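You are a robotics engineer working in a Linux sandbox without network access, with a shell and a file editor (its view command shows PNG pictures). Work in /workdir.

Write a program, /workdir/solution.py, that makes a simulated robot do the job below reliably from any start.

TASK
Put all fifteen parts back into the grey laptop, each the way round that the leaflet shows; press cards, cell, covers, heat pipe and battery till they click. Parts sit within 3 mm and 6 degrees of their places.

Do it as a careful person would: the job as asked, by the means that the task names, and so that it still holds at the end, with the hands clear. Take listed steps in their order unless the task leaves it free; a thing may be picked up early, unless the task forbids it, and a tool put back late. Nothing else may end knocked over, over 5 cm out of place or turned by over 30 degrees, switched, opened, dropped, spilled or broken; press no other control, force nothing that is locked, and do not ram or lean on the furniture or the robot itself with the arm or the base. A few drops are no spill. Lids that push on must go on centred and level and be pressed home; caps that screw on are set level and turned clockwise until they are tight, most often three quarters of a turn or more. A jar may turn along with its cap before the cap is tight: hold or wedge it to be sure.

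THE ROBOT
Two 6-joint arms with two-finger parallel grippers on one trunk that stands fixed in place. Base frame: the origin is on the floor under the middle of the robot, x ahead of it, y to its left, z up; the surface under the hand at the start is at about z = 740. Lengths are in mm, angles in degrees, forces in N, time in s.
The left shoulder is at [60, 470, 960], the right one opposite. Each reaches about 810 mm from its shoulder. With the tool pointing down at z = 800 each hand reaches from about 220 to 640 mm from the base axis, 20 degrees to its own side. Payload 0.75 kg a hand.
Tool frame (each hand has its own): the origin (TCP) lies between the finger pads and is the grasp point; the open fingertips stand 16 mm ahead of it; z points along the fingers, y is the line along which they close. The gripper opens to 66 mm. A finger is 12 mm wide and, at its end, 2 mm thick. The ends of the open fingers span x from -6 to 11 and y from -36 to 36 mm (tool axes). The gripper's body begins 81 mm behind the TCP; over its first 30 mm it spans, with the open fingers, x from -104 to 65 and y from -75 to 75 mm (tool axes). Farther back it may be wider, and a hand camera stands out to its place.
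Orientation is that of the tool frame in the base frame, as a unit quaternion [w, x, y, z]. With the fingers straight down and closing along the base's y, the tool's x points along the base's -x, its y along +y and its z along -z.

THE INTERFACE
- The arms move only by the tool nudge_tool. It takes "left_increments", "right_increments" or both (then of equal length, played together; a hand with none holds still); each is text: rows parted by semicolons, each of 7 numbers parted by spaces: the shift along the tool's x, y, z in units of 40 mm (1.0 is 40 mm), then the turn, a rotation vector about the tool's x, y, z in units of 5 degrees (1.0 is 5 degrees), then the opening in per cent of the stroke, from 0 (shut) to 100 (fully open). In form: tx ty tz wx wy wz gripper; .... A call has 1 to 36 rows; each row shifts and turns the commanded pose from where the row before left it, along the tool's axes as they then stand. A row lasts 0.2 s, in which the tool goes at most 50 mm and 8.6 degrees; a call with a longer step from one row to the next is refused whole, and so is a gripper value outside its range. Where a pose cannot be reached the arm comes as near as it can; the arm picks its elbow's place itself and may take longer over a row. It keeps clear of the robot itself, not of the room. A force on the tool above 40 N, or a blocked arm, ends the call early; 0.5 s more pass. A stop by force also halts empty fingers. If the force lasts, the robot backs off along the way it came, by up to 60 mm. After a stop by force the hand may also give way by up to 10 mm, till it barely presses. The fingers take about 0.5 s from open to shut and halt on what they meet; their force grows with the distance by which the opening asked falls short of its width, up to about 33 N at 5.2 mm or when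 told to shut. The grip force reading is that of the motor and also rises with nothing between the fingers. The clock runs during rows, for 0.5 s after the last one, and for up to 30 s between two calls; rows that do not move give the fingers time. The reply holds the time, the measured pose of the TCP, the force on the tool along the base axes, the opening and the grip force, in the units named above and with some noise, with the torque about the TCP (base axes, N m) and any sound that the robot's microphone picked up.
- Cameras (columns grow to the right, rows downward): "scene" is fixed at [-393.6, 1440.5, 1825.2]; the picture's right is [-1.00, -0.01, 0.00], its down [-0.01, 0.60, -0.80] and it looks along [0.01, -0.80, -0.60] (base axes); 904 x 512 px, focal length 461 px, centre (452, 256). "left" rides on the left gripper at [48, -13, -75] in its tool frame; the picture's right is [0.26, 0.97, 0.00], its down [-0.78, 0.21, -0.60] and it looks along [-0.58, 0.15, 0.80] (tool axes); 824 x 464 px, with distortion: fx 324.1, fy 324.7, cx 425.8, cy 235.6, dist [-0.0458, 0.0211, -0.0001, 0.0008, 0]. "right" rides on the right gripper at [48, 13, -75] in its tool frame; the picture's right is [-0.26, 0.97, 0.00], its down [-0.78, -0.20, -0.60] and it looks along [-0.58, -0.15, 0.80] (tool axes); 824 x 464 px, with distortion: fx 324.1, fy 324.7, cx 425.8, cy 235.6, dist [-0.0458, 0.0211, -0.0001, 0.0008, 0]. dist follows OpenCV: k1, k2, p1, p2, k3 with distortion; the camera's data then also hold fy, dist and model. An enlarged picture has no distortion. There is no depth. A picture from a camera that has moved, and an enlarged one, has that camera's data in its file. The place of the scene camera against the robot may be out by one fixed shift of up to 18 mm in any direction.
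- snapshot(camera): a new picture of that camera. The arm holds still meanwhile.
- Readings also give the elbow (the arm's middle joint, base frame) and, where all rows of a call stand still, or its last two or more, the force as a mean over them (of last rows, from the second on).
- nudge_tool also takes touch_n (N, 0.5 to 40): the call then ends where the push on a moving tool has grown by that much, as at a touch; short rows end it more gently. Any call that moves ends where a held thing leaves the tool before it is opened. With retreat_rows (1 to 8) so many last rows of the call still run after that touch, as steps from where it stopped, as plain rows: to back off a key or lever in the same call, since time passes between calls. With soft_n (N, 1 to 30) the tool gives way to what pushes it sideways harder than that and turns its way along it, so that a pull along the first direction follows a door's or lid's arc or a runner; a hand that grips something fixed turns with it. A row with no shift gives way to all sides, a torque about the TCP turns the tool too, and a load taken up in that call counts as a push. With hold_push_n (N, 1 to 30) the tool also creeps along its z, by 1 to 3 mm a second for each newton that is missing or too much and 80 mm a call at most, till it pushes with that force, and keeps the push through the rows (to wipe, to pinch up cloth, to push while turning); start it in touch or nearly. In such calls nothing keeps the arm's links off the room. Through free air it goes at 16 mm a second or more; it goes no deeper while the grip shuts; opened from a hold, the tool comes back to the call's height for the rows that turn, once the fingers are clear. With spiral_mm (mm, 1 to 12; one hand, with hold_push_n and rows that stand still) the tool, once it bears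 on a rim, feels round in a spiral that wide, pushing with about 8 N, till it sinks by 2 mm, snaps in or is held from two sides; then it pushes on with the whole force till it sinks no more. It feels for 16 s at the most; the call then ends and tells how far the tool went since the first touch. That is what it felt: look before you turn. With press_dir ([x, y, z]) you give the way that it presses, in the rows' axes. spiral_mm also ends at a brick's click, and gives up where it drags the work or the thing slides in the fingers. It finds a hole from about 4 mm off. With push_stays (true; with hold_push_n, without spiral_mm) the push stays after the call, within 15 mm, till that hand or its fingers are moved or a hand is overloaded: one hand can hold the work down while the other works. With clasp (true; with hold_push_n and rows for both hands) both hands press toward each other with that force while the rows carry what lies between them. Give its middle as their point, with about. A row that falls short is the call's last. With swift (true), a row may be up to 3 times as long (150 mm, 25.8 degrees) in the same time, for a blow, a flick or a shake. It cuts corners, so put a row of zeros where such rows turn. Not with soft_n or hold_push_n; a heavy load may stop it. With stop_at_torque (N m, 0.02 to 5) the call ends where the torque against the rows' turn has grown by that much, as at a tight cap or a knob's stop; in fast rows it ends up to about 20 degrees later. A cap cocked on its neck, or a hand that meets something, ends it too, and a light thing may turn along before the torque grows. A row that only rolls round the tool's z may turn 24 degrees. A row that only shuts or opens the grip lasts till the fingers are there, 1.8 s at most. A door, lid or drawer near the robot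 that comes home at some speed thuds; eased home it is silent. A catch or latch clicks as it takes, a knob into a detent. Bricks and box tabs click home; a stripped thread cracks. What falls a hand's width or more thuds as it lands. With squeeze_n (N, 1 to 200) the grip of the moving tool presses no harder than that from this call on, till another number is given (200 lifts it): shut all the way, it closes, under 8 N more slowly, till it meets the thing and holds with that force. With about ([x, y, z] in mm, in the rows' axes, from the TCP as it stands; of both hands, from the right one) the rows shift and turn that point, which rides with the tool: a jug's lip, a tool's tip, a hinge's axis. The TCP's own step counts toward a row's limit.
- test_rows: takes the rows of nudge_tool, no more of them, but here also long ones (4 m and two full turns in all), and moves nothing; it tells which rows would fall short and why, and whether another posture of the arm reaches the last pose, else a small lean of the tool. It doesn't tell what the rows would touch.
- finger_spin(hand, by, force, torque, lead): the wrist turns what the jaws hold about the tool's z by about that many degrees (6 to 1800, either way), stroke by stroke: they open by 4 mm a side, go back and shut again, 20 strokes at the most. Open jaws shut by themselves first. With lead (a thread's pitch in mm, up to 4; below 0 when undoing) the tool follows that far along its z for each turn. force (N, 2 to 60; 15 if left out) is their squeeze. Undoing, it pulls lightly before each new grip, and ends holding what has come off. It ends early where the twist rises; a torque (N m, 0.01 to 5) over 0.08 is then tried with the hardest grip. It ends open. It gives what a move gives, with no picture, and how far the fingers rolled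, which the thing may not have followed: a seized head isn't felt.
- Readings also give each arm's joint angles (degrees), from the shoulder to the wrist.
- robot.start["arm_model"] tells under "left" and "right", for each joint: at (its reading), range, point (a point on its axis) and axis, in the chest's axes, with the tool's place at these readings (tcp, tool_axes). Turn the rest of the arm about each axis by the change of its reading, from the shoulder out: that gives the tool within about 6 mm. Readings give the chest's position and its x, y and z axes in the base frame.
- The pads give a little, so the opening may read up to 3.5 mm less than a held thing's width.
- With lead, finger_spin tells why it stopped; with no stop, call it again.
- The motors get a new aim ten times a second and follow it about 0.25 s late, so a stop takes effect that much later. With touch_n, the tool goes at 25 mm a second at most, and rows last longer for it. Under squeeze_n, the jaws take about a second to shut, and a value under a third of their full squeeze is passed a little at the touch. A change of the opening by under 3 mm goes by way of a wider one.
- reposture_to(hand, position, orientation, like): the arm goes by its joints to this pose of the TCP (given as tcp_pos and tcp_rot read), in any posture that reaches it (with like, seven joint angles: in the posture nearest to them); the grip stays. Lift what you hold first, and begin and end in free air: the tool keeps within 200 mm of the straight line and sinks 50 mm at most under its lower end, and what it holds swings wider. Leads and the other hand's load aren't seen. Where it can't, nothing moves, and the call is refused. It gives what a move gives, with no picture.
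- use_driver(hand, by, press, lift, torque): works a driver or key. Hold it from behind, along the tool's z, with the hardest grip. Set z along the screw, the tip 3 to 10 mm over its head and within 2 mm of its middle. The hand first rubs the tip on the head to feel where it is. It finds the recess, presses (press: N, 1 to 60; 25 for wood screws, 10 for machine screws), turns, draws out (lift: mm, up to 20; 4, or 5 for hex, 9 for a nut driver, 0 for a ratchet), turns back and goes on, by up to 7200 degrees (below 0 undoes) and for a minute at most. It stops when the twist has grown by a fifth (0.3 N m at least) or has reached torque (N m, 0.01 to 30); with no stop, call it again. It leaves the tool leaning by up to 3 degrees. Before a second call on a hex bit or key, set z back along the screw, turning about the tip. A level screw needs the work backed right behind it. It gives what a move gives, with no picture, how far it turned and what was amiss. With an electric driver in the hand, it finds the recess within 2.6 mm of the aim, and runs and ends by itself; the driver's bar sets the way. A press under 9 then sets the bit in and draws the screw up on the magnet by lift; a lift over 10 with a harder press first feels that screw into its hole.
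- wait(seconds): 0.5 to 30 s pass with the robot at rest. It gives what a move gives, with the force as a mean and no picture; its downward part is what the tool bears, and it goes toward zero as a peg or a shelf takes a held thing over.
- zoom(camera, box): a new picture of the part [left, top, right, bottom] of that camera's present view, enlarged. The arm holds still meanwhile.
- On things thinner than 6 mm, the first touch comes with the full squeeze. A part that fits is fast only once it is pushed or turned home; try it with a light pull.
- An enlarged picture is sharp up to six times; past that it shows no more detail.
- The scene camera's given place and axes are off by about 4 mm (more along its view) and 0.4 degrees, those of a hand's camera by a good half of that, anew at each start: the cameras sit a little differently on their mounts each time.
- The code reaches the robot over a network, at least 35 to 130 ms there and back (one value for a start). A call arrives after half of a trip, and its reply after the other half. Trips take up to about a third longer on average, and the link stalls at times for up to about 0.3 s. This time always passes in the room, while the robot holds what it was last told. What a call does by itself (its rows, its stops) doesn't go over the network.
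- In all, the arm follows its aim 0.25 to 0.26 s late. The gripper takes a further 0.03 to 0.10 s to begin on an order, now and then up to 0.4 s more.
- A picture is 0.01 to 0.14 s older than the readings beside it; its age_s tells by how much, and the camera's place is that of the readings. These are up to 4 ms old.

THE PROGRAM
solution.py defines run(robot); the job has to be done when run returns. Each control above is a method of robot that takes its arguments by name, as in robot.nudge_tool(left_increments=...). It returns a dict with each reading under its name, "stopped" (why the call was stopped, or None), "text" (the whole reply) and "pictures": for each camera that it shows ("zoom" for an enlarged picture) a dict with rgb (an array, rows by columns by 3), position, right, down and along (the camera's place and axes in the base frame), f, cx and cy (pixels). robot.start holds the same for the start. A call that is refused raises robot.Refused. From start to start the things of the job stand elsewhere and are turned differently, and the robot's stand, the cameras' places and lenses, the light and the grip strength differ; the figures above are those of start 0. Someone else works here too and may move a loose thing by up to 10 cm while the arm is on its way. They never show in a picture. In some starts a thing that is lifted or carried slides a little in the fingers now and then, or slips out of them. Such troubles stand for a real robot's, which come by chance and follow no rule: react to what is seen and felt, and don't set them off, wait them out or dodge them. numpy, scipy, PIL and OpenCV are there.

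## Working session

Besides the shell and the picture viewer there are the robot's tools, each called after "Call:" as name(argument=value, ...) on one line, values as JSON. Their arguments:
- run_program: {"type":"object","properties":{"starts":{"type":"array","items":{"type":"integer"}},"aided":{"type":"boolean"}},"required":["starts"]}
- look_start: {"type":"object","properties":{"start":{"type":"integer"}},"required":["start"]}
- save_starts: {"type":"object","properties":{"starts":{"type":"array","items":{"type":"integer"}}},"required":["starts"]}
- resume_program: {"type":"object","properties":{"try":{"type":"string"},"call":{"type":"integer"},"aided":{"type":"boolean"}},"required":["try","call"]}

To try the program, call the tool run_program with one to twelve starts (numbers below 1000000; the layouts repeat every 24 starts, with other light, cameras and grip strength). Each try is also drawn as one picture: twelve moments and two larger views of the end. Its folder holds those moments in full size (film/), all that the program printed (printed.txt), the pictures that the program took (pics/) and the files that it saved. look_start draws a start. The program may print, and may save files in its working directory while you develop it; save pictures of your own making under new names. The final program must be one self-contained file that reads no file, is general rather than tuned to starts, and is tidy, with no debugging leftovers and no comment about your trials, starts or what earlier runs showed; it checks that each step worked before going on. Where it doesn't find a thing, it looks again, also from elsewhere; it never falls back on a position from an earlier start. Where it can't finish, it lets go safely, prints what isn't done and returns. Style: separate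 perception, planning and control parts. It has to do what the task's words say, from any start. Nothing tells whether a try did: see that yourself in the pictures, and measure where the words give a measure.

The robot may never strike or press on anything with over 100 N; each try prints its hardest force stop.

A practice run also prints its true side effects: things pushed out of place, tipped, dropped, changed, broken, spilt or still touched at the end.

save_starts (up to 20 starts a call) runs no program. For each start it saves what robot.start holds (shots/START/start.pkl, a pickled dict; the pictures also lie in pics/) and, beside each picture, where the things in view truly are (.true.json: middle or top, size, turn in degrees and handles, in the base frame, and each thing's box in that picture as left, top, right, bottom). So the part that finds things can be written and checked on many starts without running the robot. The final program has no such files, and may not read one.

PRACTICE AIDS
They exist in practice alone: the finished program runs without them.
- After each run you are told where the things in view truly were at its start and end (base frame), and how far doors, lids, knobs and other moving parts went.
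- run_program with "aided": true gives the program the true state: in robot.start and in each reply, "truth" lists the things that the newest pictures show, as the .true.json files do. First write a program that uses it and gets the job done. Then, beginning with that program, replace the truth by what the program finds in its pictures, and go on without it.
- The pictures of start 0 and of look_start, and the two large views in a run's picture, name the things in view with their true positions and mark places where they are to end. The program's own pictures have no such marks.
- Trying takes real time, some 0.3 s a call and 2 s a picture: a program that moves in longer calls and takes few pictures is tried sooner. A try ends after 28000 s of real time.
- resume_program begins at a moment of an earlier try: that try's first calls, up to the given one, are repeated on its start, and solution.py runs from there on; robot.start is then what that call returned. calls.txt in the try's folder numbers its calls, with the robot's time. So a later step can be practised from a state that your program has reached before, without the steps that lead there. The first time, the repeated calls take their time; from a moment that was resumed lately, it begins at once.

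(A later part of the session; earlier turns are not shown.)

```bash
cd /workdir; cat src/70_job.py
```

```text
# ---------------------------------------------------------------- the job

TIP = FINGERTIP.mean(0)
ATTEMPTS, LANDINGS = 9, 5
HOVER, SINK = 4.5, 1.5     # how far above its guides a part is lined up, and how far below its seat it is sent
PRESSES = (6, 12, 17)      # N
# Where the cameras look, in the laptop's frame: to calibrate (u, v, distance, swing of the hand), to see what lies on
# an arm's side (u, v, heading), and in a close search (u, v).
MARKS = ((0, -110, 380, 180), (50, -30, 260, 90), (50, -30, 260, -90), (0, -30, 300, -40))
SWEEPS = ((220, 170, 180), (250, 0, 80), (420, 0, 80))
SPOTS = [(u, v) for u in range(-490, 491, 140) for v in (-150, 20, 190)]


def weighing(height, tilt, yaw):
    """Weights for Arm.creep: what an error in height (per mm) and in tilt and yaw (per degree) counts for."""
    return np.diag([1, 1, height, tilt, tilt, yaw])


def beneath(bay):
    """The bays whose parts this one's covers."""
    upper = Part(bay.model, bay.seat)
    return [lower for lower in BAYS[:BAYS.index(bay)] if overlap(Part(lower.model, lower.seat), upper)]


def in_place(bay, lying, highest=2.2):
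    """Whether a part lies in its bay; where there is a catch, only its click tells that the part is down."""
    aside, high, turned, tilt = deviation(bay.model, bay.seat, lying)
    return turned < 4.5 and (aside < 2.4 if bay.clicks else aside < 1.6 and high < highest and tilt < 3)


class Job:
    def __init__(self, robot):
        self.link = Link(robot)
        self.arms = {side: Arm(self.link, side) for side in ('right', 'left')}
        self.scene, self.busy = None, self.arms['left']
        self.begun = set()    # the bays that were tried

    # ---- getting about

    def travel(self, arm, end, load=()):
        """Take an arm to a posture, clear of what is known; load: points on what it holds, in the tool's frame."""
        if self.scene is None:
            return arm.go(end)
        points = np.vstack([*finger_pieces(arm.opening, [FINGERTIP]), *load])
        arm.follow(route(arm.side, arm.joints, end, Relief(self.scene), points, 30.0 if load else 42.0))

    def travel_to(self, arm, tool, load=()):
        self.travel(arm, nearest_posture(arm.side, tool, inverse(arm.side, tool), TIP), load)

    def back_off(self, arm):
        """Lift the hand off whatever it is at."""
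        for _ in range(3):
            try:
                if apply(arm.tool, TIP)[2] < PEDESTAL + 35:
                    arm.reach(shift(z=30) @ arm.tool, TIP, 8, free=not arm.halted)
                return arm.regain()
            except Trouble as trouble:
                print(f'backing off: {trouble}')

    def park(self, arm):
        outward = -SENSE[arm.side]
        self.travel(arm, viewpoint(arm.side, arm.mount, [400, outward * 520, LAPTOP_LEVEL], 330, -outward * 75))

    def use(self, side):
        """The arm of that side, once the other one is out of its way."""
        if self.busy is not self.arms[side]:
            self.park(self.busy)
        self.busy = self.arms[side]
        return self.busy

    # ---- looking round

    def overlook(self, side, target, distance, heading):
        """A wide picture of a place, or None if that arm cannot get there."""
        for swerve in (0, 25, -25, 60, -60):
            q = viewpoint(side, self.arms[side].mount, target, distance, heading + swerve)
            if q is not None and (self.scene is None or Relief(self.scene).crowding(forward(side, q), STROKE) == 0):
                try:
                    self.travel(self.use(side), q)
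                    return self.busy.look(WIDE_FRAME)
                except Trouble as trouble:
                    print(f'looking round: {trouble}')
                    self.back_off(self.busy)
        return None

    def look_at(self, spot, distance):
        """A wide picture of a place by the handier arm, or None if neither can get there."""
        sides = sorted(self.arms, key=lambda side: norm(spot - SHOULDER[side]) - 150 * (side == self.busy.side))
        return next(filter(None, (self.overlook(side, spot, distance, SENSE[side] * 85) for side in sides)), None)

    def survey(self):
        """Find the laptop, calibrate both arms on it, and find the leaflet and the parts."""
        for y in (40, -90, 170):
            view = self.overlook('right', [500, y, LAPTOP_LEVEL], 450, 165)
            if view and (first := find_laptop(view, shift(520, y, LAPTOP_LEVEL) @ turn(z=-90))).support > 0.6:
                break
        else:
            raise Trouble('the laptop is not in sight')
        scene, marks, sweeps = Scene(first.pose), [view], []
        for side in self.arms:
            outward = -SENSE[side]
            for u, v, distance, swing in MARKS:
                target = apply(scene.level, [-outward * u, v, 0])
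                marks.append(self.overlook(side, target, distance, bearing(side, target) + outward * swing))
            for u, v, heading in SWEEPS:
                sweeps.append(self.overlook(side, apply(scene.level, [-outward * u, v, 0]), 450, -outward * heading))
        marks, sweeps, self.scene = [view for view in marks if view], [view for view in sweeps if view], scene
        self.calibrate(marks, sweeps)
        scene.first_place, scene.leaflet = scene.level, find_leaflet(marks + sweeps, scene.laptop)
        scene.boards = list(find_boards(sweeps, scene.level))
        scene.discover(marks, [HEAT_PIPE])
        scene.discover(sweeps, scene.wanted())
        self.seek(scene.wanted(), self.busy.tool[:3, 3])
        scene.stands = [replace(part) for part in scene.loose if part.model.holds[0].height <= 0]

    def calibrate(self, marks, others):
        for arm in self.arms.values():
            calibrate_mount(arm, [view for view in marks + others if view.arm is arm])
        sightings = []
        for view in marks:
            view.locate()
            seen = find_laptop(view, self.scene.level, extent=(70, 70), swing=9)
            if seen.support > 0.6:
                sightings.append((view, inv(view.camera) @ seen.pose))
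        self.scene.laptop = calibrate_joints(list(self.arms.values()), sightings, self.scene.level)
        for view in marks + others:
            view.locate()

    def seek(self, models, near):
        """Look from closer at one place after another, the nearest first, till no part of these kinds is missing."""
        scene, views = self.scene, []
        spots = [np.r_[near[:2], BOARD]] + [apply(scene.level, [u, v, -5]) for u, v in SPOTS]
        for spot in sorted(spots, key=lambda spot: norm(spot[:2] - near[:2])):
            if set(models) & set(scene.wanted()) and (view := self.look_at(spot, 320)):
                scene.discover([view], scene.wanted())
                views.append(view)
        scene.discover(views, [model for model in scene.wanted() if model in models], last_resort=True)

    def refind_laptop(self):
        """Look for the laptop from above, when it may have moved."""
        scene, side = self.scene, self.busy.side
        for u in (0, -90, 90):
            target = apply(scene.level, [u, -20, 0])
            if view := self.overlook(side, target, 380, bearing(side, target) - SENSE[side] * 90):
                seen = find_laptop(view, scene.level, scene.laptop_prisms(), (130, 130), 30, scene.covers())
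                if seen.support > TRUSTED:
                    scene.laptop = seen.pose
                    return

    def measure(self, arm, model, guess, doubt):
        """The pose of a part that lies below the hand."""
        return trusted(model, sight(arm.look(), model, guess, doubt))

    def measure_hold(self, arm, model, held):
        """How a part is held, as far as a picture tells."""
        view = arm.look()
        seen = sight_held(view, model, held)
        return inv(view.tool) @ seen.pose if backing(model, seen) > TRUSTED else held

    def check_hold(self, arm, model, held):
        """Measure the part in the hand and the laptop below it in one picture; returns how the part is held."""
        view = arm.look()
        found = trusted(model, sight_held(view, model, held))
        self.scene.track_laptop(view, [(model, found)])
        return inv(view.tool) @ found

    def inspect(self, view, part):
        """Measure a part that lies in the laptop; returns its pose in the laptop's frame."""
        scene = self.scene
        found = trusted(part.model, sight(view, part.model, scene.laptop @ inv(scene.level) @ part.pose, 2.5))
        scene.track_laptop(view, [(part.model, found)])
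        part.pose = scene.settled(found)
        return inv(scene.laptop) @ found

    # ---- handling a part

    def approach(self, errand, side, part_tool, opening):
        """Bring the open hand over the part and see how it lies; None if it has moved so as to call for a new plan."""
        scene, arm, part = self.scene, self.use(side), errand.part
        arm.opening = opening
        self.travel_to(arm, shift(z=40) @ errand.start @ part_tool)
        view = arm.look()
        part.model, lying = identify(view, part.model, errand.start)
        if scene.in_laptop(lying[:3, 3]):
            with contextlib.suppress(Trouble):
                scene.track_laptop(view, [(part.model, lying)])
        aside, _, turned, tilt = deviation(part.model, part.pose, scene.settled(lying))
        part.pose = scene.settled(lying)
        return lying if part.model is errand.model and aside < 14 and turned < 10 and tilt < 8 else None

    def grip(self, arm, model, lying, pick):
        """Come down round the part, take it and lift it; returns its pose in the tool's frame."""
        hold, part_tool = pick.grasp.hold, pick.part_tool
        above = shift(z=model.size[2] - hold.height + 5)
        arm.reach(above @ lying @ part_tool, TIP)
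        lying = self.measure(arm, model, lying, 2.5)
        arm.creep(above @ lying @ part_tool, TIP, weighing(0.25, 0.4, 0.3), 1.5)
        arm.reach(shift(z=0.7) @ lying @ part_tool, TIP, 5)
        lying = self.measure(arm, model, lying, 1.5)
        arm.creep(lying @ part_tool, TIP, weighing(2, 0.4, 0.3), 2.0, 3)
        if (sink := pose_error(arm.tool, lying @ part_tool, TIP)[2]) < -1.3:
            arm.rise(sink, free=False)
        miss = inv(arm.tool) @ lying @ part_tool
        held = shift(miss[0, 3], 0, miss[2, 3]) @ turn(y=rotvec(miss)[1]) @ inv(pick.grasp.part_tool())
        arm.set_opening(0, 4)
        if not arm.grips(hold):
            raise Trouble(f'the fingers missed the {model.name}')
        arm.reach(shift(z=22) @ arm.tool, TIP, 8)
        return self.measure_hold(arm, model, held)

    def land(self, errand, arm, put, held):
        """Set the held part down, centring it a little above the guides or where the fingertips would touch."""
        scene, model, lever = self.scene, errand.model, math.radians(min(errand.model.radius, 80))
        entry = max(post.high for post in errand.bay.guides) - errand.bay.seat[2, 3] - 0.8 if put.final else 2

        def standoff():
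            return errand.standoff(put.standing @ inv(held), arm.gap + 1)

        def hovering():
            tool = scene.laptop @ shift(z=max(entry, standoff())) @ put.standing @ inv(held)
            return raised(arm.side, nearest_posture(arm.side, tool, arm.joints, held[:3, 3]), HOVER)

        def error():
            return inv(scene.laptop @ put.standing) @ arm.tool @ held

        arm.go(hovering(), 12)
        held = self.check_hold(arm, model, held)
        for attempt in range(LANDINGS):
            if attempt:
                arm.rise(entry + HOVER + SINK)
            weights = weighing(1, max(0.35 * lever, 0.11), lever)
            down = weights @ jacobian(arm.side, arm.joints, held[:3, 3])[:, 1]
            weights = (np.eye(6) - 0.8 * np.outer(down, down) / (down @ down)) @ weights
            arm.creep(forward(arm.side, hovering()), held[:3, 3], weights, 0.6, 8)
            arm.rise(max(standoff() - 2.5, 0) - error()[2, 3] - SINK, free=False)
            if self.link.latched:
                return
            held = self.check_hold(arm, model, held)
            if np.abs(error()[:2, 3]).max() + lever * deviation(model, np.eye(4), error())[2] < 1.6 + 0.3 * attempt:
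                return

    def let_go(self, arm, width):
        arm.set_opening(width + 5)
        arm.reach(shift(z=25) @ arm.tool, TIP, 8)

    def carry(self, errand, arm, held, width):
        """Bring the held part over its bay or a stopover; returns which, if any, and how the part is held by then."""
        model = errand.model
        for _ in range(3):
            puts = (errand.best_put(arm.side, shift(z=fall) @ inv(held), width) for fall in (0, 4))
            put = next((put for put in puts if put.cost < math.inf), None)
            if put is None:
                break
            above = shift(z=28) @ self.scene.laptop @ put.standing
            self.travel_to(arm, above @ inv(held), [apply(held, corners_of(model))])
            before, held = held, self.check_hold(arm, model, held)
            if norm(pose_error(before, held, np.zeros(3))) < 4:
                break
        return put, held

    def deliver(self, errand, arm, held, width, taken):
        """Set the held part down in its bay or at a stopover and return which; failing that, where it was taken."""
        for _ in range(3):
            try:
                put, held = self.carry(errand, arm, held, width)
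                if put is None:
                    break
                self.link.latched = False
                self.land(errand, arm, put, held)
                self.let_go(arm, width)
                return put
            except Trouble as trouble:
                if not arm.holds(width):
                    raise
                print(f'{errand.model.name}: {trouble}')
                self.back_off(arm)
        print(f'putting the {errand.model.name} back')
        self.put_back(arm, errand.model, held, width, taken)
        return None

    def put_back(self, arm, model, held, width, tool):
        self.travel_to(arm, shift(z=25) @ tool, [apply(held, corners_of(model))])
        arm.creep(shift(z=25) @ tool, TIP, weighing(0.25, 0.6, 0.6), 1.5)
        arm.reach(tool, TIP, 5, free=False)
        self.let_go(arm, width)

    def turn_over(self, arm, model, held):
        """Let a part that was taken face down topple face up on a bare spot, and find it again."""
        tool = best_spill(self.scene, arm.side, model, held)
        self.travel_to(arm, shift(z=20) @ tool, [apply(held, corners_of(model))])
        arm.reach(tool, TIP, 8)
        arm.set_opening(STROKE)
        arm.reach(shift(z=10) @ tool @ shift(z=-model.radius), TIP)
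        self.seek([model.kind], apply(tool, TIP))

    def touch_down(self, arm, tool):
        """Set the shut fingertips on something, with the tool at this pose."""
        arm.opening = 0
        self.travel_to(arm, shift(z=25) @ tool)
        over = raised(arm.side, nearest_posture(arm.side, tool, arm.joints, TIP), 6)
        arm.go(over, 10)
        arm.creep(forward(arm.side, over), TIP, weighing(0.5, 0.1, 0.1), 1.5)
        arm.rise(tool[2, 3] - arm.tool[2, 3] - 2, free=False)

    def press(self, errand, lying):
        """Press on a part in its bay, harder and harder till it clicks."""
        touch = best_touch(errand, self.busy)
        if touch.cost == math.inf:
            return
        arm = self.use(touch.side)
        try:
            self.touch_down(arm, self.scene.laptop @ lying @ touch.part_tool)
            for force in PRESSES:
                if not self.link.latched:
                    arm.lean(force, TIP)
            arm.lean(0, TIP, 0)
        except Trouble as trouble:
            print(f'pressing the {errand.model.name}: {trouble}')
        self.back_off(arm)
        arm.set_opening(STROKE)

    def drag(self, errand, touch):
        """Draw a part that is hard to grip where it lies a little way with the fingertips."""
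        lying = self.approach(errand, touch.side, touch.part_tool, STROKE)
        if lying is not None:
            arm, part = self.busy, errand.part
            move = errand.way_home() if errand.near_home(20) else touch.move
            self.touch_down(arm, levelled(lying) @ touch.part_tool)
            arm.stroke(move[:3, 3], PRESSES[0], TIP)
            part.pose, part.inspected = move @ part.pose, False
            self.back_off(arm)

    def rake(self, errand, arm, held):
        """Draw a far part nearer with the end of the heat pipe in the hand."""
        stroke = best_rake(errand, arm.side, held)
        if stroke.cost == math.inf:
            raise Trouble('the heat pipe does not reach it')
        before, over, start, end = stroke.tools
        self.travel_to(arm, before, [apply(held, corners_of(HEAT_PIPE))])
        arm.reach(over, stroke.end, 10)
        arm.creep(over, stroke.end, weighing(0.5, 0.1, 0.1), 2.0)
        arm.reach(start, stroke.end, 5)
        arm.creep(start, stroke.end, weighing(1.5, 0.1, 0.1), 3.0, 2)
        for share in (0.25, 0.5, 0.75, 1):
            arm.reach(start + share * (end - start), stroke.end, 6, free=False)
        arm.rise(30)

    def borrow_pipe(self, errand):
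        """Take up the heat pipe, rake in with it a part that no hand reaches, and put the pipe back."""
        scene, part = self.scene, errand.part
        pipe = next((other for other in scene.loose if other.model is HEAT_PIPE and other is not part), None)
        loan = pipe and stretch(part.pose[:3, 3]) > EASY_REACH and Errand(scene, pipe, errand.bay)
        if not loan or (pick := best_rake_pick(errand, loan)).cost == math.inf:
            raise Trouble(f'the {part.model.name} or its bay is out of reach')
        lying = self.approach(loan, pick.side, pick.part_tool, loan.widest_jaws(pick))
        if lying is None:
            return
        arm, width = self.busy, pick.grasp.hold.width
        held = self.grip(arm, HEAT_PIPE, lying, pick)
        scene.loose.remove(pipe)
        try:
            self.rake(errand, arm, held)
        except Trouble as trouble:
            if not arm.holds(width):
                raise
            print(f'raking in the {part.model.name}: {trouble}')
            self.back_off(arm)
        held = self.measure_hold(arm, HEAT_PIPE, held)
        self.put_back(arm, HEAT_PIPE, held, width, lying @ pick.part_tool @ inv(held @ pick.grasp.part_tool()))
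        scene.loose = [other for other in scene.loose if other is not part] + [pipe]
        self.seek([part.model.kind], part.pose[:3, 3])

    def draw_laptop_nearer(self):
        """Pinch the laptop's rim and draw it a little toward the robot if its far bays are hard to reach."""
        scene, rim = self.scene, LAPTOP.holds[0]
        for deeper in (0, 1.5, 3):
            haul = best_haul(scene)
            if haul is None:
                return
            try:
                arm = self.use(haul.side)
                arm.opening = jaws_for(rim) + 3
                for height in (40, 18):
                    self.travel_to(arm, shift(z=height) @ scene.laptop @ haul.part_tool)
                    scene.track_laptop(arm.look(), [])
                tool = shift(z=-deeper) @ scene.laptop @ haul.part_tool
                arm.creep(shift(z=18) @ tool, TIP, weighing(0.25, 0.4, 0.3), 1.5)
                arm.reach(tool, TIP, 5)
                arm.creep(tool, TIP, weighing(1, 0.3, 0.3), 2.0, 2)
                arm.set_opening(0, 4)
                if not arm.grips(rim):
                    raise Trouble('the fingers missed the rim')
                arm.haul(haul.move @ arm.tool, TIP)
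            except Trouble as trouble:
                print(f'drawing the laptop nearer: {trouble}')
            self.free_hand(self.busy)
            self.refind_laptop()

    # ---- one bay after another

    def seat(self, part, bay):
        """See how a part that was set down lies; in its bay it is pressed if need be and counted as seated."""
        scene, part.inspected = self.scene, True
        for presses_left in (2, 1, 0):
            lying = self.inspect(self.busy.look(), part)
            aside, _, turned, _ = deviation(part.model, bay.seat, lying)
            if self.link.latched or not (presses_left and bay.clicks and aside < 3 and turned < 6):
                break
            self.press(Errand(scene, part, bay), lying)
        if in_place(bay, lying) and (self.link.latched or not bay.clicks):
            scene.loose.remove(part)
            scene.seated[bay] = shift(*lying[:2, 3], bay.seat[2, 3]) @ turn(z=yaw_of(lying))

    def fetch(self, part, bay, tried, attempt):
        """Move a part one stage toward its bay, and seat it if it gets there."""
        scene, errand = self.scene, Errand(self.scene, part, bay)
        if not part.inspected and errand.near_home(5) and (touch := best_touch(errand, self.busy)).cost < math.inf:
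            if self.approach(errand, touch.side, touch.part_tool, STROKE) is not None:
                self.seat(part, bay)
            return
        pick = errand.best_pick(tried)
        if errand.badly_placed(pick, 14 + 3 * attempt) and (touch := best_drag(errand, self.busy, pick.cost)):
            return self.drag(errand, touch)
        if pick.side is None:
            return self.borrow_pipe(errand)
        lying = self.approach(errand, pick.side, pick.part_tool, errand.widest_jaws(pick))
        if lying is None or Errand(scene, part, bay).crowding(pick) > errand.crowding(pick) + 5:
            return
        tried.append(pick)
        held = self.grip(self.busy, part.model, lying, pick)
        scene.loose.remove(part)
        if part.model.upright:
            return self.turn_over(self.busy, part.model, held)
        put = self.deliver(errand, self.busy, held, pick.grasp.hold.width, lying @ pick.part_tool)
        scene.loose.append(part)
        if put is None:
            part.pose = part.pose @ pick.part_tool @ inv(pick.grasp.part_tool())
            return self.refind_laptop()
        part.pose = scene.level @ put.lying
        self.seat(part, bay)

    def refit(self, bay):
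        """Try to fill a bay."""
        scene, tried, near = self.scene, [], self.scene.laptop[:3, 3]
        self.link.latched, scene.doubted = False, []
        self.begun.add(bay)
        for attempt in range(ATTEMPTS):
            if bay in scene.seated:
                return
            self.seek([bay.model], near)
            parts = [part for part in scene.loose if part.model.kind is bay.model]
            if not parts:
                return print(f'no {bay.model.name} is in sight')
            part = max(parts, key=lambda part: 1e3 * scene.in_laptop(part.pose[:3, 3])
                       + np.sign(bay.seat[0, 3]) * apply(inv(scene.laptop), part.pose[:3, 3])[0])
            try:
                self.fetch(part, bay, tried, attempt)
            except Trouble as trouble:
                print(f'{bay.model.name}: {trouble}')
                near = part.pose[:3, 3] if part in scene.loose else apply(self.busy.tool, TIP)
                scene.doubted += [other for other in scene.loose if other is part]
                scene.loose = [other for other in scene.loose if other is not part]
                self.free_hand(self.busy)

    def free_hand(self, arm):
        if arm.opening == 0:
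            with contextlib.suppress(Trouble):
                arm.set_opening(arm.gap + 8)
        self.back_off(arm)
        arm.opening = STROKE

    def recheck(self, bay):
        """Look once more at a seated part that is neither latched nor covered, and put it right if it has shifted."""
        scene = self.scene
        if bay not in scene.seated or bay.clicks or any(bay in beneath(upper) for upper in self.begun):
            return
        part = Part(bay.model, scene.level @ scene.seated[bay])
        view = self.look_at(part.pose[:3, 3], 200)
        with contextlib.suppress(Trouble):
            if view is None or in_place(bay, self.inspect(view, part), 3.3):
                return
        print(f'the {bay.model.name} seems to have shifted')
        del scene.seated[bay]
        scene.loose.append(part)
        self.refit(bay)

    def refit_all(self):
        """Fill the bays in their order, none before those beneath it; what is left gets a second turn."""
        for bay in BAYS * 2:
            for other in beneath(bay) + [bay]:
                self.recheck(other)
            if all(lower in self.scene.seated for lower in beneath(bay)):
                self.refit(bay)


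def run(robot):
    job = Job(robot)
    try:
        job.survey()
        job.draw_laptop_nearer()
        job.refit_all()
    except Trouble as trouble:
        print(f'giving up: {trouble}')
    try:
        job.free_hand(job.busy)
        job.park(job.busy)
    except Trouble as trouble:
        print(f'withdrawing: {trouble}')
    left = [bay.model.name for bay in BAYS if job.scene is None or bay not in job.scene.seated]
    print('not fitted: ' + ', '.join(left) if left else 'all fifteen parts are fitted')
```

```bash
cd /workdir; cat src/55_grasp.py
```

```text
# ---------------------------------------------------------------- planning: grasps

PITCHES = (-33, -27, -21, -14, -7, 0, 7, 14, 21, 27, 32, 35, 37.5)
JAW_MARGIN = 4.5
TIPPINGS = (0, 5, 10, 15, 20, 25, 30, 35)
STOPOVER_COST = 6.0    # of setting a part down in the laptop, to take it with the other hand or another grasp
DRAG = 40.0            # how far a part that cannot be gripped is drawn over the table
OVERTURN = 106.0       # how far a part that lies face down is tipped before it is let go
HANG = 42.0            # how much of it must then hang below the fingertips to reach the table
EASY_REACH = 690.0     # the stretch up to which the bays are easy to fill


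@dataclass(eq=False)
class Grasp:
    hold: Hold
    spot: np.ndarray    # between the fingertips, in the part's frame, with x along the sides that are held
    lean: np.ndarray    # the tool's pose in that spot's frame
    cost: float

    @functools.cache
    def part_tool(self, spin=0):
        """The tool's pose in the part's frame, with the jaws askew by spin."""
        return self.spot @ (turn(x=spin) if self.hold.rolls else turn(z=spin)) @ self.lean


@dataclass
class Pick:
    cost: float
    side: str = None
    grasp: Grasp = None
    spin: float = 0

    @property
    def part_tool(self):
        return self.grasp.part_tool(self.spin)


@dataclass
class Put:
    cost: float
    lying: np.ndarray = None      # the part's pose in the laptop's frame
    standing: np.ndarray = None   # and its pose as it is let go, which may be tipped on an edge
    final: bool = False


def deviation(model, wanted, found):
    """How far a part is from a pose: sideways and upward (mm), and turned and tilted (degrees)."""
    error = inv(wanted) @ found
    turned = abs(wrap(yaw_of(error), model.period)) if model.period else 0.0
    return norm(error[:2, 3]), error[2, 3], turned, tilt_of(error)


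def corners_of(model):
    return np.vstack([prism.corners() for prism in model.prisms])


def cheapest(options):
    return min(options, key=lambda option: option.cost)


def touching(heading, pitch, roll=0.0):
    """The tool with the lowest part of its fingertips on the origin."""
    lean = facing(heading, pitch) @ turn(x=roll)
    corners = apply(lean, FINGERTIP)
    share = np.clip(0.5 - pitch / 70, 0, 1)
    x, y, _ = (1 - share) * corners[0] + share * corners[1]
    return shift(-x, -y, -corners[:, 2].min()) @ lean


def slanting_grasps(model):
    """The ways to hold a part that is to be turned over: aslant and near one end."""
    for hold, flip, pitch in itertools.product(model.holds, (0, 180), PITCHES[-6:]):
        half = model.size[hold.heading != 0] / 2
        for offset in np.unique(np.clip([0, HANG - half], 0, half - 7 if model.period else 0)):
            yield Grasp(hold, shift(z=hold.height) @ turn(z=hold.heading + flip) @ shift(x=-offset), touching(0, pitch),
                        hold.cost + ((pitch - 37) / 8) ** 2 + max(HANG - half - offset, 0) / 6)


@functools.cache
def grasps_of(model):
    """The ways to hold a part; a thick one can also be held near its top."""
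    if model.upright:
        return list(slanting_grasps(model))
    return [Grasp(hold, shift(*hold.middle, hold.height + higher) @ turn(z=hold.heading) @ shift(x=offset),
                  touching(flip, pitch),
                  hold.cost + ((pitch - 16) / 22) ** 2 + 3 * abs(offset) / model.radius + 2 * higher)
            for hold in model.holds for flip in (0, 180) for pitch in PITCHES
            for offset in np.unique(np.linspace(-hold.span, hold.span, 5))
            for higher in ((0, 2) if hold.height > 0 else (0,))]


def spins_for(model, hold):
    """The angles by which the jaws may stand askew; they turn the part straight as they shut."""
    if model.period == 0:
        return range(0, 360, 30)
    if hold.rolls:
        return 0, *range(-30, -9, 5), *range(10, 31, 5)
    if model is HEAT_PIPE or hold.width > 55:
        return (0,)
    return (0, -12, 12, -24, 24) if hold.width < 45 else (0, -12, 12)


def jaws_for(hold, skew=0.0):
    """The opening with which to come down round a part."""
    skew *= not hold.rolls
    return min(hold.width / math.cos(math.radians(skew)) + 2 * JAW_MARGIN + abs(skew) / 3, STROKE)


def tipped(model, lying, angle):
    """A part's pose in the laptop when it stands on its near edge, tipped toward the robot."""
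    way = math.copysign(1, lying[1, 1])
    edge = shift(y=-way * model.prisms[0].outline[:, 1].max())
    return lying @ edge @ turn(x=way * angle) @ inv(edge)


@functools.cache
def footprint(model):
    xs, ys = (np.linspace(-size / 2, size / 2, size // 2) for size in model.size[:2])
    return np.array(list(itertools.product(xs, ys, [0])))


class Errand:
    """The planner for bringing one part to its bay, directly or by way of a stopover."""

    def __init__(self, scene, part, bay):
        self.laptop, self.part, self.model, self.bay = scene.level, part, part.model, bay
        self.relief = Relief(scene, without=part)
        self.cradled = tilt_of(part.pose) < LEANING and any(
            first.model is part.model and norm((first.pose - part.pose)[:2, 3]) < 15 for first in scene.stands)
        foot = apply(part.pose, footprint(self.model))
        sunk = np.median(self.relief.under(self.relief.heights, foot) - foot[:, 2])
        grounded = not (self.cradled or tilt_of(part.pose) > LEANING or scene.in_laptop(part.pose[:3, 3]))
        self.start = shift(z=sunk if grounded else max(sunk, 0)) @ part.pose
        seats = [bay.seat @ turn(z=spin) for spin in np.arange(0, 360, self.model.period or 90)]
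        self.finals = [Put(angle / 2, seat, tipped(self.model, seat, angle), True)
                       for angle in TIPPINGS for seat in seats]

    def choose(self, puts, side, part_tool, width):
        """The best of some puts for a hand that holds the part so."""
        if not puts:
            return Put(math.inf)
        tools = self.laptop @ np.array([put.standing for put in puts]) @ part_tool
        costs = self.relief.reach_costs(side, tools, width + 3) + [put.cost for put in puts]
        return replace(puts[costs.argmin()], cost=costs.min())

    def resting(self, place):
        """The put that lets the part lie over a place in the laptop, the dearer the less steadily; or None."""
        relief, foot = self.relief, footprint(self.model)
        points = apply(self.laptop @ place, foot)
        heights = relief.under(relief.heights, points)
        bearing_points = heights > heights.max() - 0.5
        if not relief.under(relief.firm, points[bearing_points]).all():
            return None
        border = relief.under(relief.near, apply(self.laptop @ place, foot * (1 + 3 / np.array(self.model.size))))
        margin = cv2.pointPolygonTest(cv2.convexHull(foot[bearing_points, :2].astype(np.float32)), (0, 0), True)
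        if border.max() > heights.max() + 0.5 or margin < 7:
            return None
        lying = shift(z=heights.max() - LAPTOP_LEVEL) @ place
        return Put(STOPOVER_COST + max(0, min(*self.model.size[:2], 36) / 2 - margin), lying, lying)

    def finishes(self):
        """The picks from which the part could go straight into its bay, cheapest first."""
        picks = []
        for side, grasp in itertools.product(SHOULDER, grasps_of(self.model)):
            put = self.choose(self.finals, side, grasp.part_tool(), grasp.hold.width)
            picks.append(Pick(grasp.cost + put.cost, side, grasp))
        return sorted((pick for pick in picks if pick.cost < math.inf), key=lambda pick: pick.cost)

    def stopovers(self):
        """Where the part could be set down, with the cost of going on from there."""
        spins, half_turn = [turn(z=yaw) for yaw in range(0, 180, 15)], turn(z=180)
        places = [shift(x, y) @ spin for x in range(-140, 141, 10) for y in range(-85, 86, 15) for spin in spins]
        puts = list(filter(None, map(self.resting, places)))
        puts += [Put(put.cost, put.lying @ half_turn, put.lying @ half_turn) for put in puts]
        if not puts or not self.finishes:
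            return []
        lyings = self.laptop @ np.array([put.lying for put in puts])
        onward = np.min([pick.cost + self.taking(pick.side, lyings @ pick.grasp.part_tool(spin), pick.grasp.hold, spin)
                         for pick in self.finishes[:50] for spin in spins_for(self.model, pick.grasp.hold)], axis=0)
        return [replace(put, cost=put.cost + cost) for cost, put in zip(onward, puts) if cost < math.inf]

    def best_put(self, side, part_tool, width, limit=math.inf):
        """Where a hand should bring the part that it holds so; what costs more than limit is of no interest."""
        best = Put(0) if self.model.upright else self.choose(self.finals, side, part_tool, width)
        limit = min(limit, best.cost)
        if limit <= STOPOVER_COST:
            return best
        stopovers = [put for put in self.stopovers if put.cost < limit]
        return cheapest([best, self.choose(stopovers, side, part_tool, width)])

    def skew(self, spin):
        return spin if self.model.period else 0.0

    def taking(self, side, tools, hold, spin):
        """What it costs to take the part by a hold with the tool at these poses."""
        costs = self.relief.reach_costs(side, tools, jaws_for(hold, self.skew(spin)), hold.width)
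        return costs + abs(self.skew(spin)) * np.clip(self.model.radius, 40, 100) / 200

    def picks(self, side, hold, spin):
        """The picks by one hand at a hold, with what each costs at the part's present place."""
        grasps = [grasp for grasp in grasps_of(self.model) if grasp.hold is hold]
        costs = self.taking(side, self.start @ np.array([grasp.part_tool(spin) for grasp in grasps]), hold, spin)
        return [Pick(grasp.cost + cost, side, grasp, spin) for grasp, cost in zip(grasps, costs) if cost < math.inf]

    def best_pick(self, tried):
        """The hand and grasp with which to take the part: askew if need be, and unlike the picks already tried."""
        picks = [pick for side in SHOULDER for hold in self.model.holds for spin in spins_for(self.model, hold)
                 for pick in self.picks(side, hold, spin)]
        for pick, old in itertools.product(picks, tried):
            if pick.side == old.side and pick.grasp.hold is old.grasp.hold:
                pick.cost += 1.5 * math.exp(-norm(pick.part_tool[:3, 3] - old.part_tool[:3, 3]) / 8)
        best, weighed = Pick(math.inf), set()
        for pick in sorted(picks, key=lambda pick: pick.cost):
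            if pick.cost < best.cost and (pick.side, pick.grasp) not in weighed:
                weighed.add((pick.side, pick.grasp))
                put = self.best_put(pick.side, pick.grasp.part_tool(), pick.grasp.hold.width, best.cost - pick.cost)
                pick.cost += put.cost
                best = cheapest([best, pick])
        return best

    def badly_placed(self, pick, bearable):
        """Whether the part could be drawn away from a place that adds more than is bearable to the best pick's cost."""
        return (pick.cost > bearable and not self.cradled and bool(self.finishes)
                and pick.cost > self.finishes[0].cost + bearable)

    def crowding(self, pick, wider=0.0):
        opening = min(jaws_for(pick.grasp.hold, self.skew(pick.spin)) + wider, STROKE)
        return self.relief.crowding(self.start @ pick.part_tool, opening, pick.grasp.hold.width)

    def standoff(self, laptop_tool, width):
        """How far above a pose in the laptop's frame the fingertips would meet something."""
        return -self.relief.finger_room(self.laptop @ laptop_tool, width)

    def way_home(self):
        """The shift over the table that would bring the part to its bay, or None if it lies turned against it."""
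        seat = self.laptop @ self.bay.seat
        turned = self.model.upright or deviation(self.model, seat, self.part.pose)[2] >= 8
        return None if turned else shift(*(seat - self.part.pose)[:2, 3])

    def near_home(self, within):
        return self.way_home() is not None and norm(self.way_home()[:3, 3]) < within

    def widest_jaws(self, pick):
        """The opening with which to come down round the part: wider than needed where there is room."""
        wider = 0
        while wider < 6 and abs(self.crowding(pick, wider + 4) - self.crowding(pick)) < 0.1:
            wider += 2
        return min(jaws_for(pick.grasp.hold, self.skew(pick.spin)) + wider, STROKE)


def best_spill(scene, side, model, held):
    """The pose of the tool in which a part that it took face down stands on a bare spot, tipped so as to topple."""
    relief, pitch = Relief(scene), max(math.degrees(math.asin(held[0, 2])) - OVERTURN, -92)
    relief.around[relief.around > PEDESTAL] += OVERSHOOT
    bare = (relief.near == relief.heights) & (relief.heights <= BOARD)
    spots = apply(scene.level, [(u, v, 0) for u in range(-440, 441, 20) for v in range(-100, 261, 20)])
    room = relief.under(cv2.distanceTransform(bare.astype(np.uint8), cv2.DIST_L2, 5), spots)
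    spot_costs = (model.radius + 45 - room).clip(0) / 5 + np.abs(stretch(spots) - 480) / 100
    lean = shift(x=-0.7 * model.radius) @ facing(0, pitch) @ shift(*-held[:3, 3])
    lowest_of_hand, lowest_of_part = apply(lean, GRIPPER)[:, 2].min(), apply(lean @ held, corners_of(model))[:, 2].min()
    spots[:, 2] = np.maximum(PEDESTAL + 4 - lowest_of_hand, relief.under(relief.heights, spots) + 5 - lowest_of_part)
    tools = np.array([shift(*spot) for spot in spots])[:, None] @ np.array(
        [turn(z=heading) @ lean for heading in range(0, 360, 20)])
    costs = spot_costs[:, None] + sum(relief.reach_costs(side, poses.reshape(-1, 4, 4), STROKE).reshape(len(spots), -1)
                                      for poses in (tools, tools @ shift(z=-model.radius)))
    if costs.min() == math.inf:
        raise Trouble(f'there is no room to turn the {model.kind.name} over')
    return tools.reshape(-1, 4, 4)[costs.argmin()]


# ---------------------------------------------------------------- planning: pressing and dragging

@dataclass
class Touch:
    cost: float
    side: str
    part_tool: np.ndarray
    move: np.ndarray    # the shift over the table that the hand is to make in touch


@dataclass
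class Rake:
    cost: float
    end: np.ndarray     # the end of the heat pipe that does the work, in the tool's frame
    tools: np.ndarray   # the tool's poses: over where the stroke ends, over where it begins, at its start and end


@functools.cache
def leans():
    """The poses of the tool with its shut fingertips on the origin, and what each costs."""
    angles = list(itertools.product(range(0, 360, 15), (-45, -39) + PITCHES, (0, -15, 15, -28, 28, -40, 40)))
    return (np.array([touching(*angle) for angle in angles]),
            np.array([((pitch - 12) / 15) ** 2 + (roll / 15) ** 2 for _, pitch, roll in angles]))


def behind(model, way, gap):
    """The point near a part's foot, a gap away from it, from which it is pushed that way."""
    return *-way / np.abs(way / (np.array(model.size[:2]) / 2 + gap)).max(), 2


def touch_spots(model, way):
    """Where a fingertip may bear on a part, as (cost, point): on its top, or behind it to push a thick one far."""
    a, b = np.minimum(0.3 * np.array(model.size[:2]), 16)
    tops = [(x, y, max(prism.high for prism in model.prisms
                       if cv2.pointPolygonTest(prism.outline.astype(np.float32), (x, y), True) > -4))
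            for x, y in ((0, 0), (-a, 0), (a, 0), (0, -b), (0, b))]
    spots = [(3 * (top is not tops[0]), top) for top in tops if top[2] > tops[0][2] - 1.5]
    if tops[0][2] > 7 and norm(way) > DRAG / 2:
        spots.append((-5, behind(model, way, 6)))
    return spots


def best_touch(errand, arm, move=np.eye(4)):
    """How to bear on a part with shut fingertips, if possible with the arm that is there."""
    poses, lean_costs = leans()
    spots, options = touch_spots(errand.model, (move[:3, 3] @ errand.start[:3, :3])[:2]), []
    for side, (cost, spot) in itertools.product(SHOULDER, spots):
        tools = shift(*apply(errand.start, spot)) @ poses
        turns = np.degrees(np.arccos(np.clip((tools[:, :3, :3] * arm.tool[:3, :3]).sum((1, 2)) / 2 - 0.5, -1, 1)))
        costs = cost + lean_costs + (turns / 60 if side == arm.side else 4) + np.maximum(*(
            errand.relief.reach_costs(side, shift(z=1) @ poses, 0) for poses in (tools, move @ tools)))
        options.append(Touch(costs.min(), side, inv(errand.start) @ tools[costs.argmin()], move))
    return cheapest(options)


def best_drag(errand, arm, need):
    """How to draw a part by a fingertip into its bay, or toward the middle of the arms' reach; or None.

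    The greater the need (the cost of gripping the part where it lies), the more may stand in its way.
    """
    relief, foot = errand.relief, apply(errand.start, footprint(errand.model))

    def hindrance(move):
        swept = np.vstack([foot + share * move[:3, 3] for share in (0.3, 0.6, 1)])
        return 25 * max(0, -relief.room(relief.heights, swept) - 1)

    def awkwardness(move):
        middle = apply(move, errand.start[:3, 3])
        return abs(stretch(middle) - 450) + 3 * max(0, 320 - middle[0]) + hindrance(move)

    moves = [shift(*apply(turn(z=angle), [DRAG, 0, 0])) for angle in range(0, 360, 20)]
    moves = [errand.way_home()] if errand.near_home(20) else [move for move in moves if hindrance(move) < need]
    touches = (best_touch(errand, arm, move) for move in sorted(moves, key=awkwardness)[:3])
    return next((touch for touch in touches if touch.cost < math.inf), None)


def best_rake(errand, side, held):
    """How a hand that holds the heat pipe so can draw a far part nearer with the pipe's hanging end."""
    relief, middle, pipe = errand.relief, errand.start[:3, 3], apply(held, corners_of(HEAT_PIPE))
    end, outward, options = max(apply(held, PIPE_ENDS), key=lambda point: point[2]), bearing(side, middle), []
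    hanging = np.array([facing(outward + swing, -pitch) @ shift(*-end)
                        for swing in range(156, 205, 6) for pitch in range(40, 76, 3)])
    for swerve in (0, -15, 15, -30, 30):
        way = apply(turn(z=outward + swerve), [EASY_REACH - 20 - stretch(middle), 0, 0])
        spot = apply(errand.start, behind(errand.model, (way @ errand.start[:3, :3])[:2], 11))
        stages = np.array([shift(*spot + by) @ hanging for by in (way + [0, 0, 30], [0, 0, 20], 0, way)])
        costs = abs(swerve) / 15 + np.mean([relief.reach_costs(side, tools, STROKE) for tools in stages], axis=0)
        costs[relief.room(relief.near, apply_each(stages, pipe)).min(0) < 0] = math.inf
        options.append(Rake(costs.min(), end, stages[:, costs.argmin()]))
    return cheapest(options)


def best_rake_pick(errand, loan):
    """How to take the heat pipe, whose errand is loan, so as to rake in a far part: well aslant."""
    side = min(SHOULDER, key=lambda side: norm(errand.start[:3, 3] - SHOULDER[side]))
    picks = [pick for hold in HEAT_PIPE.holds for spin in spins_for(HEAT_PIPE, hold)
             for pick in loan.picks(side, hold, spin) if pick.grasp.lean[2, 0] > 0.3]
    return cheapest([Pick(math.inf)] + [
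        replace(pick, cost=pick.cost + best_rake(errand, side, inv(pick.grasp.part_tool())).cost)
        for pick in sorted(picks, key=lambda pick: pick.cost)[:60]])


def best_haul(scene):
    """How to draw the laptop nearer by its rim, under 4 cm from its first place; None if there is no need."""
    seats = apply(scene.level, [bay.seat[:3, 3] for bay in BAYS])
    others = np.vstack([np.empty((0, 3))] + [apply(part.pose, footprint(part.model)) for part in scene.loose])
    clear, back = np.array(LAPTOP.size[:2]) / 2 + 3, shift(*(scene.first_place - scene.level)[:2, 3])
    moves = [shift(x, y) @ back for x in (0, -15, -25) for y in range(-28, 29, 7)]
    moves = [move for move in moves if (np.abs(apply(inv(move @ scene.level), others)[:, :2]) > clear).any(1).all()]
    move = min(moves, key=lambda move: stretch(apply(move, seats)).max(), default=np.eye(4))
    if stretch(seats).max() < max(EASY_REACH, stretch(apply(move, seats)).max() + 8):
        return None
    relief, grasps, options = Relief(scene), grasps_of(LAPTOP), []
    tools = scene.level @ np.array([grasp.part_tool() for grasp in grasps])
    off_line = np.abs(np.cross(tools[:, :3, 3] - scene.level[:3, 3], move[:3, 3])[:, 2]) / max(norm(move[:3, 3]), 1)
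    for side in SHOULDER:
        costs = relief.reach_costs(side, shift(z=2) @ tools, jaws_for(LAPTOP.holds[0])) + strain(side, move @ tools)
        costs += off_line / 25 + [grasp.cost for grasp in grasps]
        options.append(Touch(costs.min(), side, grasps[costs.argmin()].part_tool(), move))
    return cheapest(options) if cheapest(options).cost < math.inf else None
```

```bash
cd /workdir; cat src/20_kin.py | sed -n 60,200p; cat src/60_control.py
```

```text
# ---------------------------------------------------------------- control

PLAY = np.array([0.3, 2.7, 0.55, 0.42, 0.5, 0.6])          # how far a joint's aim must swing back before it reverses
SCATTER = np.array([0.08, 0.1, 0.08, 0.15, 0.12, 0.2])     # by how much a joint misses a small step
STIFFNESS = np.array([43, 265, 227, 10.4, 37, 10.4])       # N m per radian
ALL_JOINTS, SHOULDER_ONLY = np.ones(6, bool), np.arange(6) == 1
WIDE_FRAME, FULL_FRAME = [190, 0, 660, 264], [0, 0, 824, 464]


class Link:
    """The way to the robot's controls. It listens for the catches: latched tells that one took and has not let go."""

    def __init__(self, robot):
        self.robot, self.latched = robot, False

    def call(self, control, **arguments):
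        try:
            reply = getattr(self.robot, control)(**arguments)
        except self.robot.Refused as refusal:
            raise Trouble(f'refused: {refusal}') from refusal
        heard = str(reply.get('heard'))
        self.latched = (self.latched or 'snap' in heard) and 'pop' not in heard
        return reply


class Arm:
    """One arm with its gripper and camera. Poses and joint angles are true ones: readings plus offsets."""

    def __init__(self, link, side):
        self.link, self.side = link, side
        self.offsets = np.zeros(6)
        self.take_readings(link.robot.start)
        self.aim, self.opening = self.read.copy(), STROKE
        self.sag = np.array([0.05, -0.9, 0.5, 0.0, 0.0, 0.0])    # aim less reading in the middle of the play
        self.way = np.zeros(6)                                   # the way each joint last moved
        self.halted = False
        self.mount = inv(forward(side, self.read)) @ camera_pose(link.robot.start['pictures'][side])

    def take_readings(self, reply):
        rotation = Rotation.from_quat(reply[self.side + '_tcp_rot'], scalar_first=True).as_matrix()
        self.read = inverse(self.side, pose(reply[self.side + '_tcp_pos'], rotation))
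        self.gap = reply[self.side + '_finger_gap']

    def holds(self, width):
        return self.opening == 0 and self.gap > width / 2

    def grips(self, hold):
        """Whether the fingers have shut squarely on a hold; the pads give a little."""
        return hold.width - 3.3 < self.gap < hold.width + 1.5

    @property
    def joints(self):
        return self.read + self.offsets

    @property
    def tool(self):
        return forward(self.side, self.joints)

    def look(self, frame=FULL_FRAME):
        picture = self.link.call('zoom', camera=self.side, box=frame)['pictures']['zoom']
        return View(picture, self, self.read, self.gap)

    def send(self, aims, rest=0):
        """Play aims for the joints as rows, and then some rows of rest."""
        steps = []
        for aim in aims:
            for q in spaced(self.side, self.aim, aim, 47.0):
                steps.append(inv(forward(self.side, self.aim)) @ forward(self.side, q))
                self.aim = q
        percent = self.opening / STROKE * 100
        rows = [' '.join(f'{value:.5f}' for value in (*step[:3, 3] / 40, *rotvec(step) / 5, percent))
                for step in steps + [np.eye(4)] * rest]
        try:
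            for first in range(0, len(rows), 36):
                reply = self.link.call('nudge_tool', **{self.side + '_increments': ';'.join(rows[first:first + 36])})
                self.take_readings(reply)
                hitches = [reply['stopped']] + [text for name, text in reply.items() if 'out of reach' in name]
                if any(hitches):
                    raise Trouble('; '.join(filter(None, hitches)))
        except Trouble:
            self.aim, self.halted = self.read + self.sag, True
            raise

    def regain(self):
        """After a stop the robot's aim is not known: give it a new one outright. The hand must be in free air."""
        if self.halted:
            self.aim = np.clip(self.read + self.sag, LOWEST_JOINTS, HIGHEST_JOINTS)
            tool = forward(self.side, self.aim)
            self.take_readings(self.link.call(
                'reposture_to', hand=self.side, position=tool[:3, 3].tolist(), like=np.insert(self.aim, 2, 0).tolist(),
                orientation=Rotation.from_matrix(tool[:3, :3]).as_quat(scalar_first=True).tolist()))
            self.halted = False

    def follow(self, path, rest=1, moving=ALL_JOINTS, free=True):
        """Go through joint angles, leading the moving joints by their friction; free: the hand touches nothing."""
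        aims, last, way = [], self.joints, np.zeros(6)
        for q in path:
            way = np.where(moving & (np.abs(q - last) > 0.02), np.sign(q - last), way)
            aims.append(np.where(moving, q - self.offsets, self.read) + self.sag + way * PLAY / 2)
            last = q
        self.send(aims, rest)
        self.way = np.where(way != 0, way, self.way)
        if free:
            lag = self.aim - self.read
            self.sag = np.where(way != 0, lag - way * PLAY / 2, np.clip(self.sag, lag - PLAY / 2, lag + PLAY / 2))

    def go(self, q, step=45.0, free=True):
        self.follow(spaced(self.side, self.joints, q, step), free=free)

    def reach(self, tool, point, step=20.0, free=True):
        self.go(nearest_posture(self.side, tool, self.joints, point), step, free)

    def creep(self, goal, point, weights, tolerance, tries=4):
        """Bring the tool to a near pose, each time by the joints that promise the least miss.

        weights turns a pose_error into the misses that count, in mm.
        """
        for _ in range(tries):
            miss = weights @ pose_error(self.tool, goal, point)
            if norm(miss) < tolerance:
                return
            effects, options = weights @ jacobian(self.side, self.joints, point), []
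            for choice in itertools.product((False, True), repeat=6):
                used = effects * choice
                step = np.linalg.solve(used.T @ used + 0.02 * np.eye(6), used.T @ miss)
                scatter = (SCATTER + 0.1 * PLAY * (step * self.way < 0)) * np.linalg.norm(used, axis=0)
                if ((self.joints + step > LOWEST_JOINTS - 3) & (self.joints + step < HIGHEST_JOINTS + 2)).all():
                    options.append((math.hypot(norm(miss - used @ step), norm(scatter)), np.array(choice), step))
            _, choice, step = min(options, key=lambda option: option[0])
            if not choice.any():
                return
            self.follow([self.joints + step], moving=choice)

    def rise(self, height, free=True):
        """Go up, or down, by the shoulder alone."""
        self.follow(spaced(self.side, self.joints, raised(self.side, self.joints, height), 6.0), 1, SHOULDER_ONLY, free)

    def haul(self, goal, point):
        """Drag something heavy to a pose, adding to the aim whatever the load holds the hand back by."""
        unloaded = self.sag
        try:
            for _ in range(5):
                if norm(pose_error(self.tool, goal, point)[:2]) > 4:
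                    self.reach(goal, point, 6)
        finally:
            self.sag = unloaded
        self.follow([self.joints], free=False)

    def give(self, q, force, point):
        """How far the joints must aim beyond a posture for a point of the tool to push straight down."""
        return np.degrees(-np.degrees(jacobian(self.side, q, point)[2]) * force / 1000 / STIFFNESS)

    def lean(self, force, point, rest=1):
        """Push straight down with a point of the tool that already touches something."""
        aim = self.read + self.sag + SHOULDER_ONLY * PLAY / 2 + self.give(self.joints, force, point)
        self.send(np.linspace(self.aim, aim, 3)[1:], rest)

    def stroke(self, move, force, point):
        """Draw a point of the tool that already touches something sideways, pushing down all the while."""
        start, lead = self.tool, np.zeros(3)
        for _ in range(4):
            left = (move - pose_error(start, self.tool, point)[:3]) * [1, 1, 0]
            if norm(left) < 0.7 + norm(move) / 8:
                return
            path = [nearest_posture(self.side, shift(*lead + share * left) @ start, self.joints, point)
                    for share in np.linspace(0, 1, 2 + int(norm(left) / 5))]
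            self.follow([q + self.give(q, force, point) for q in path], free=False)
            lead += left

    def set_opening(self, opening, rest=3):
        self.opening = float(np.clip(opening, 0, STROKE))
        self.send([], rest)
```

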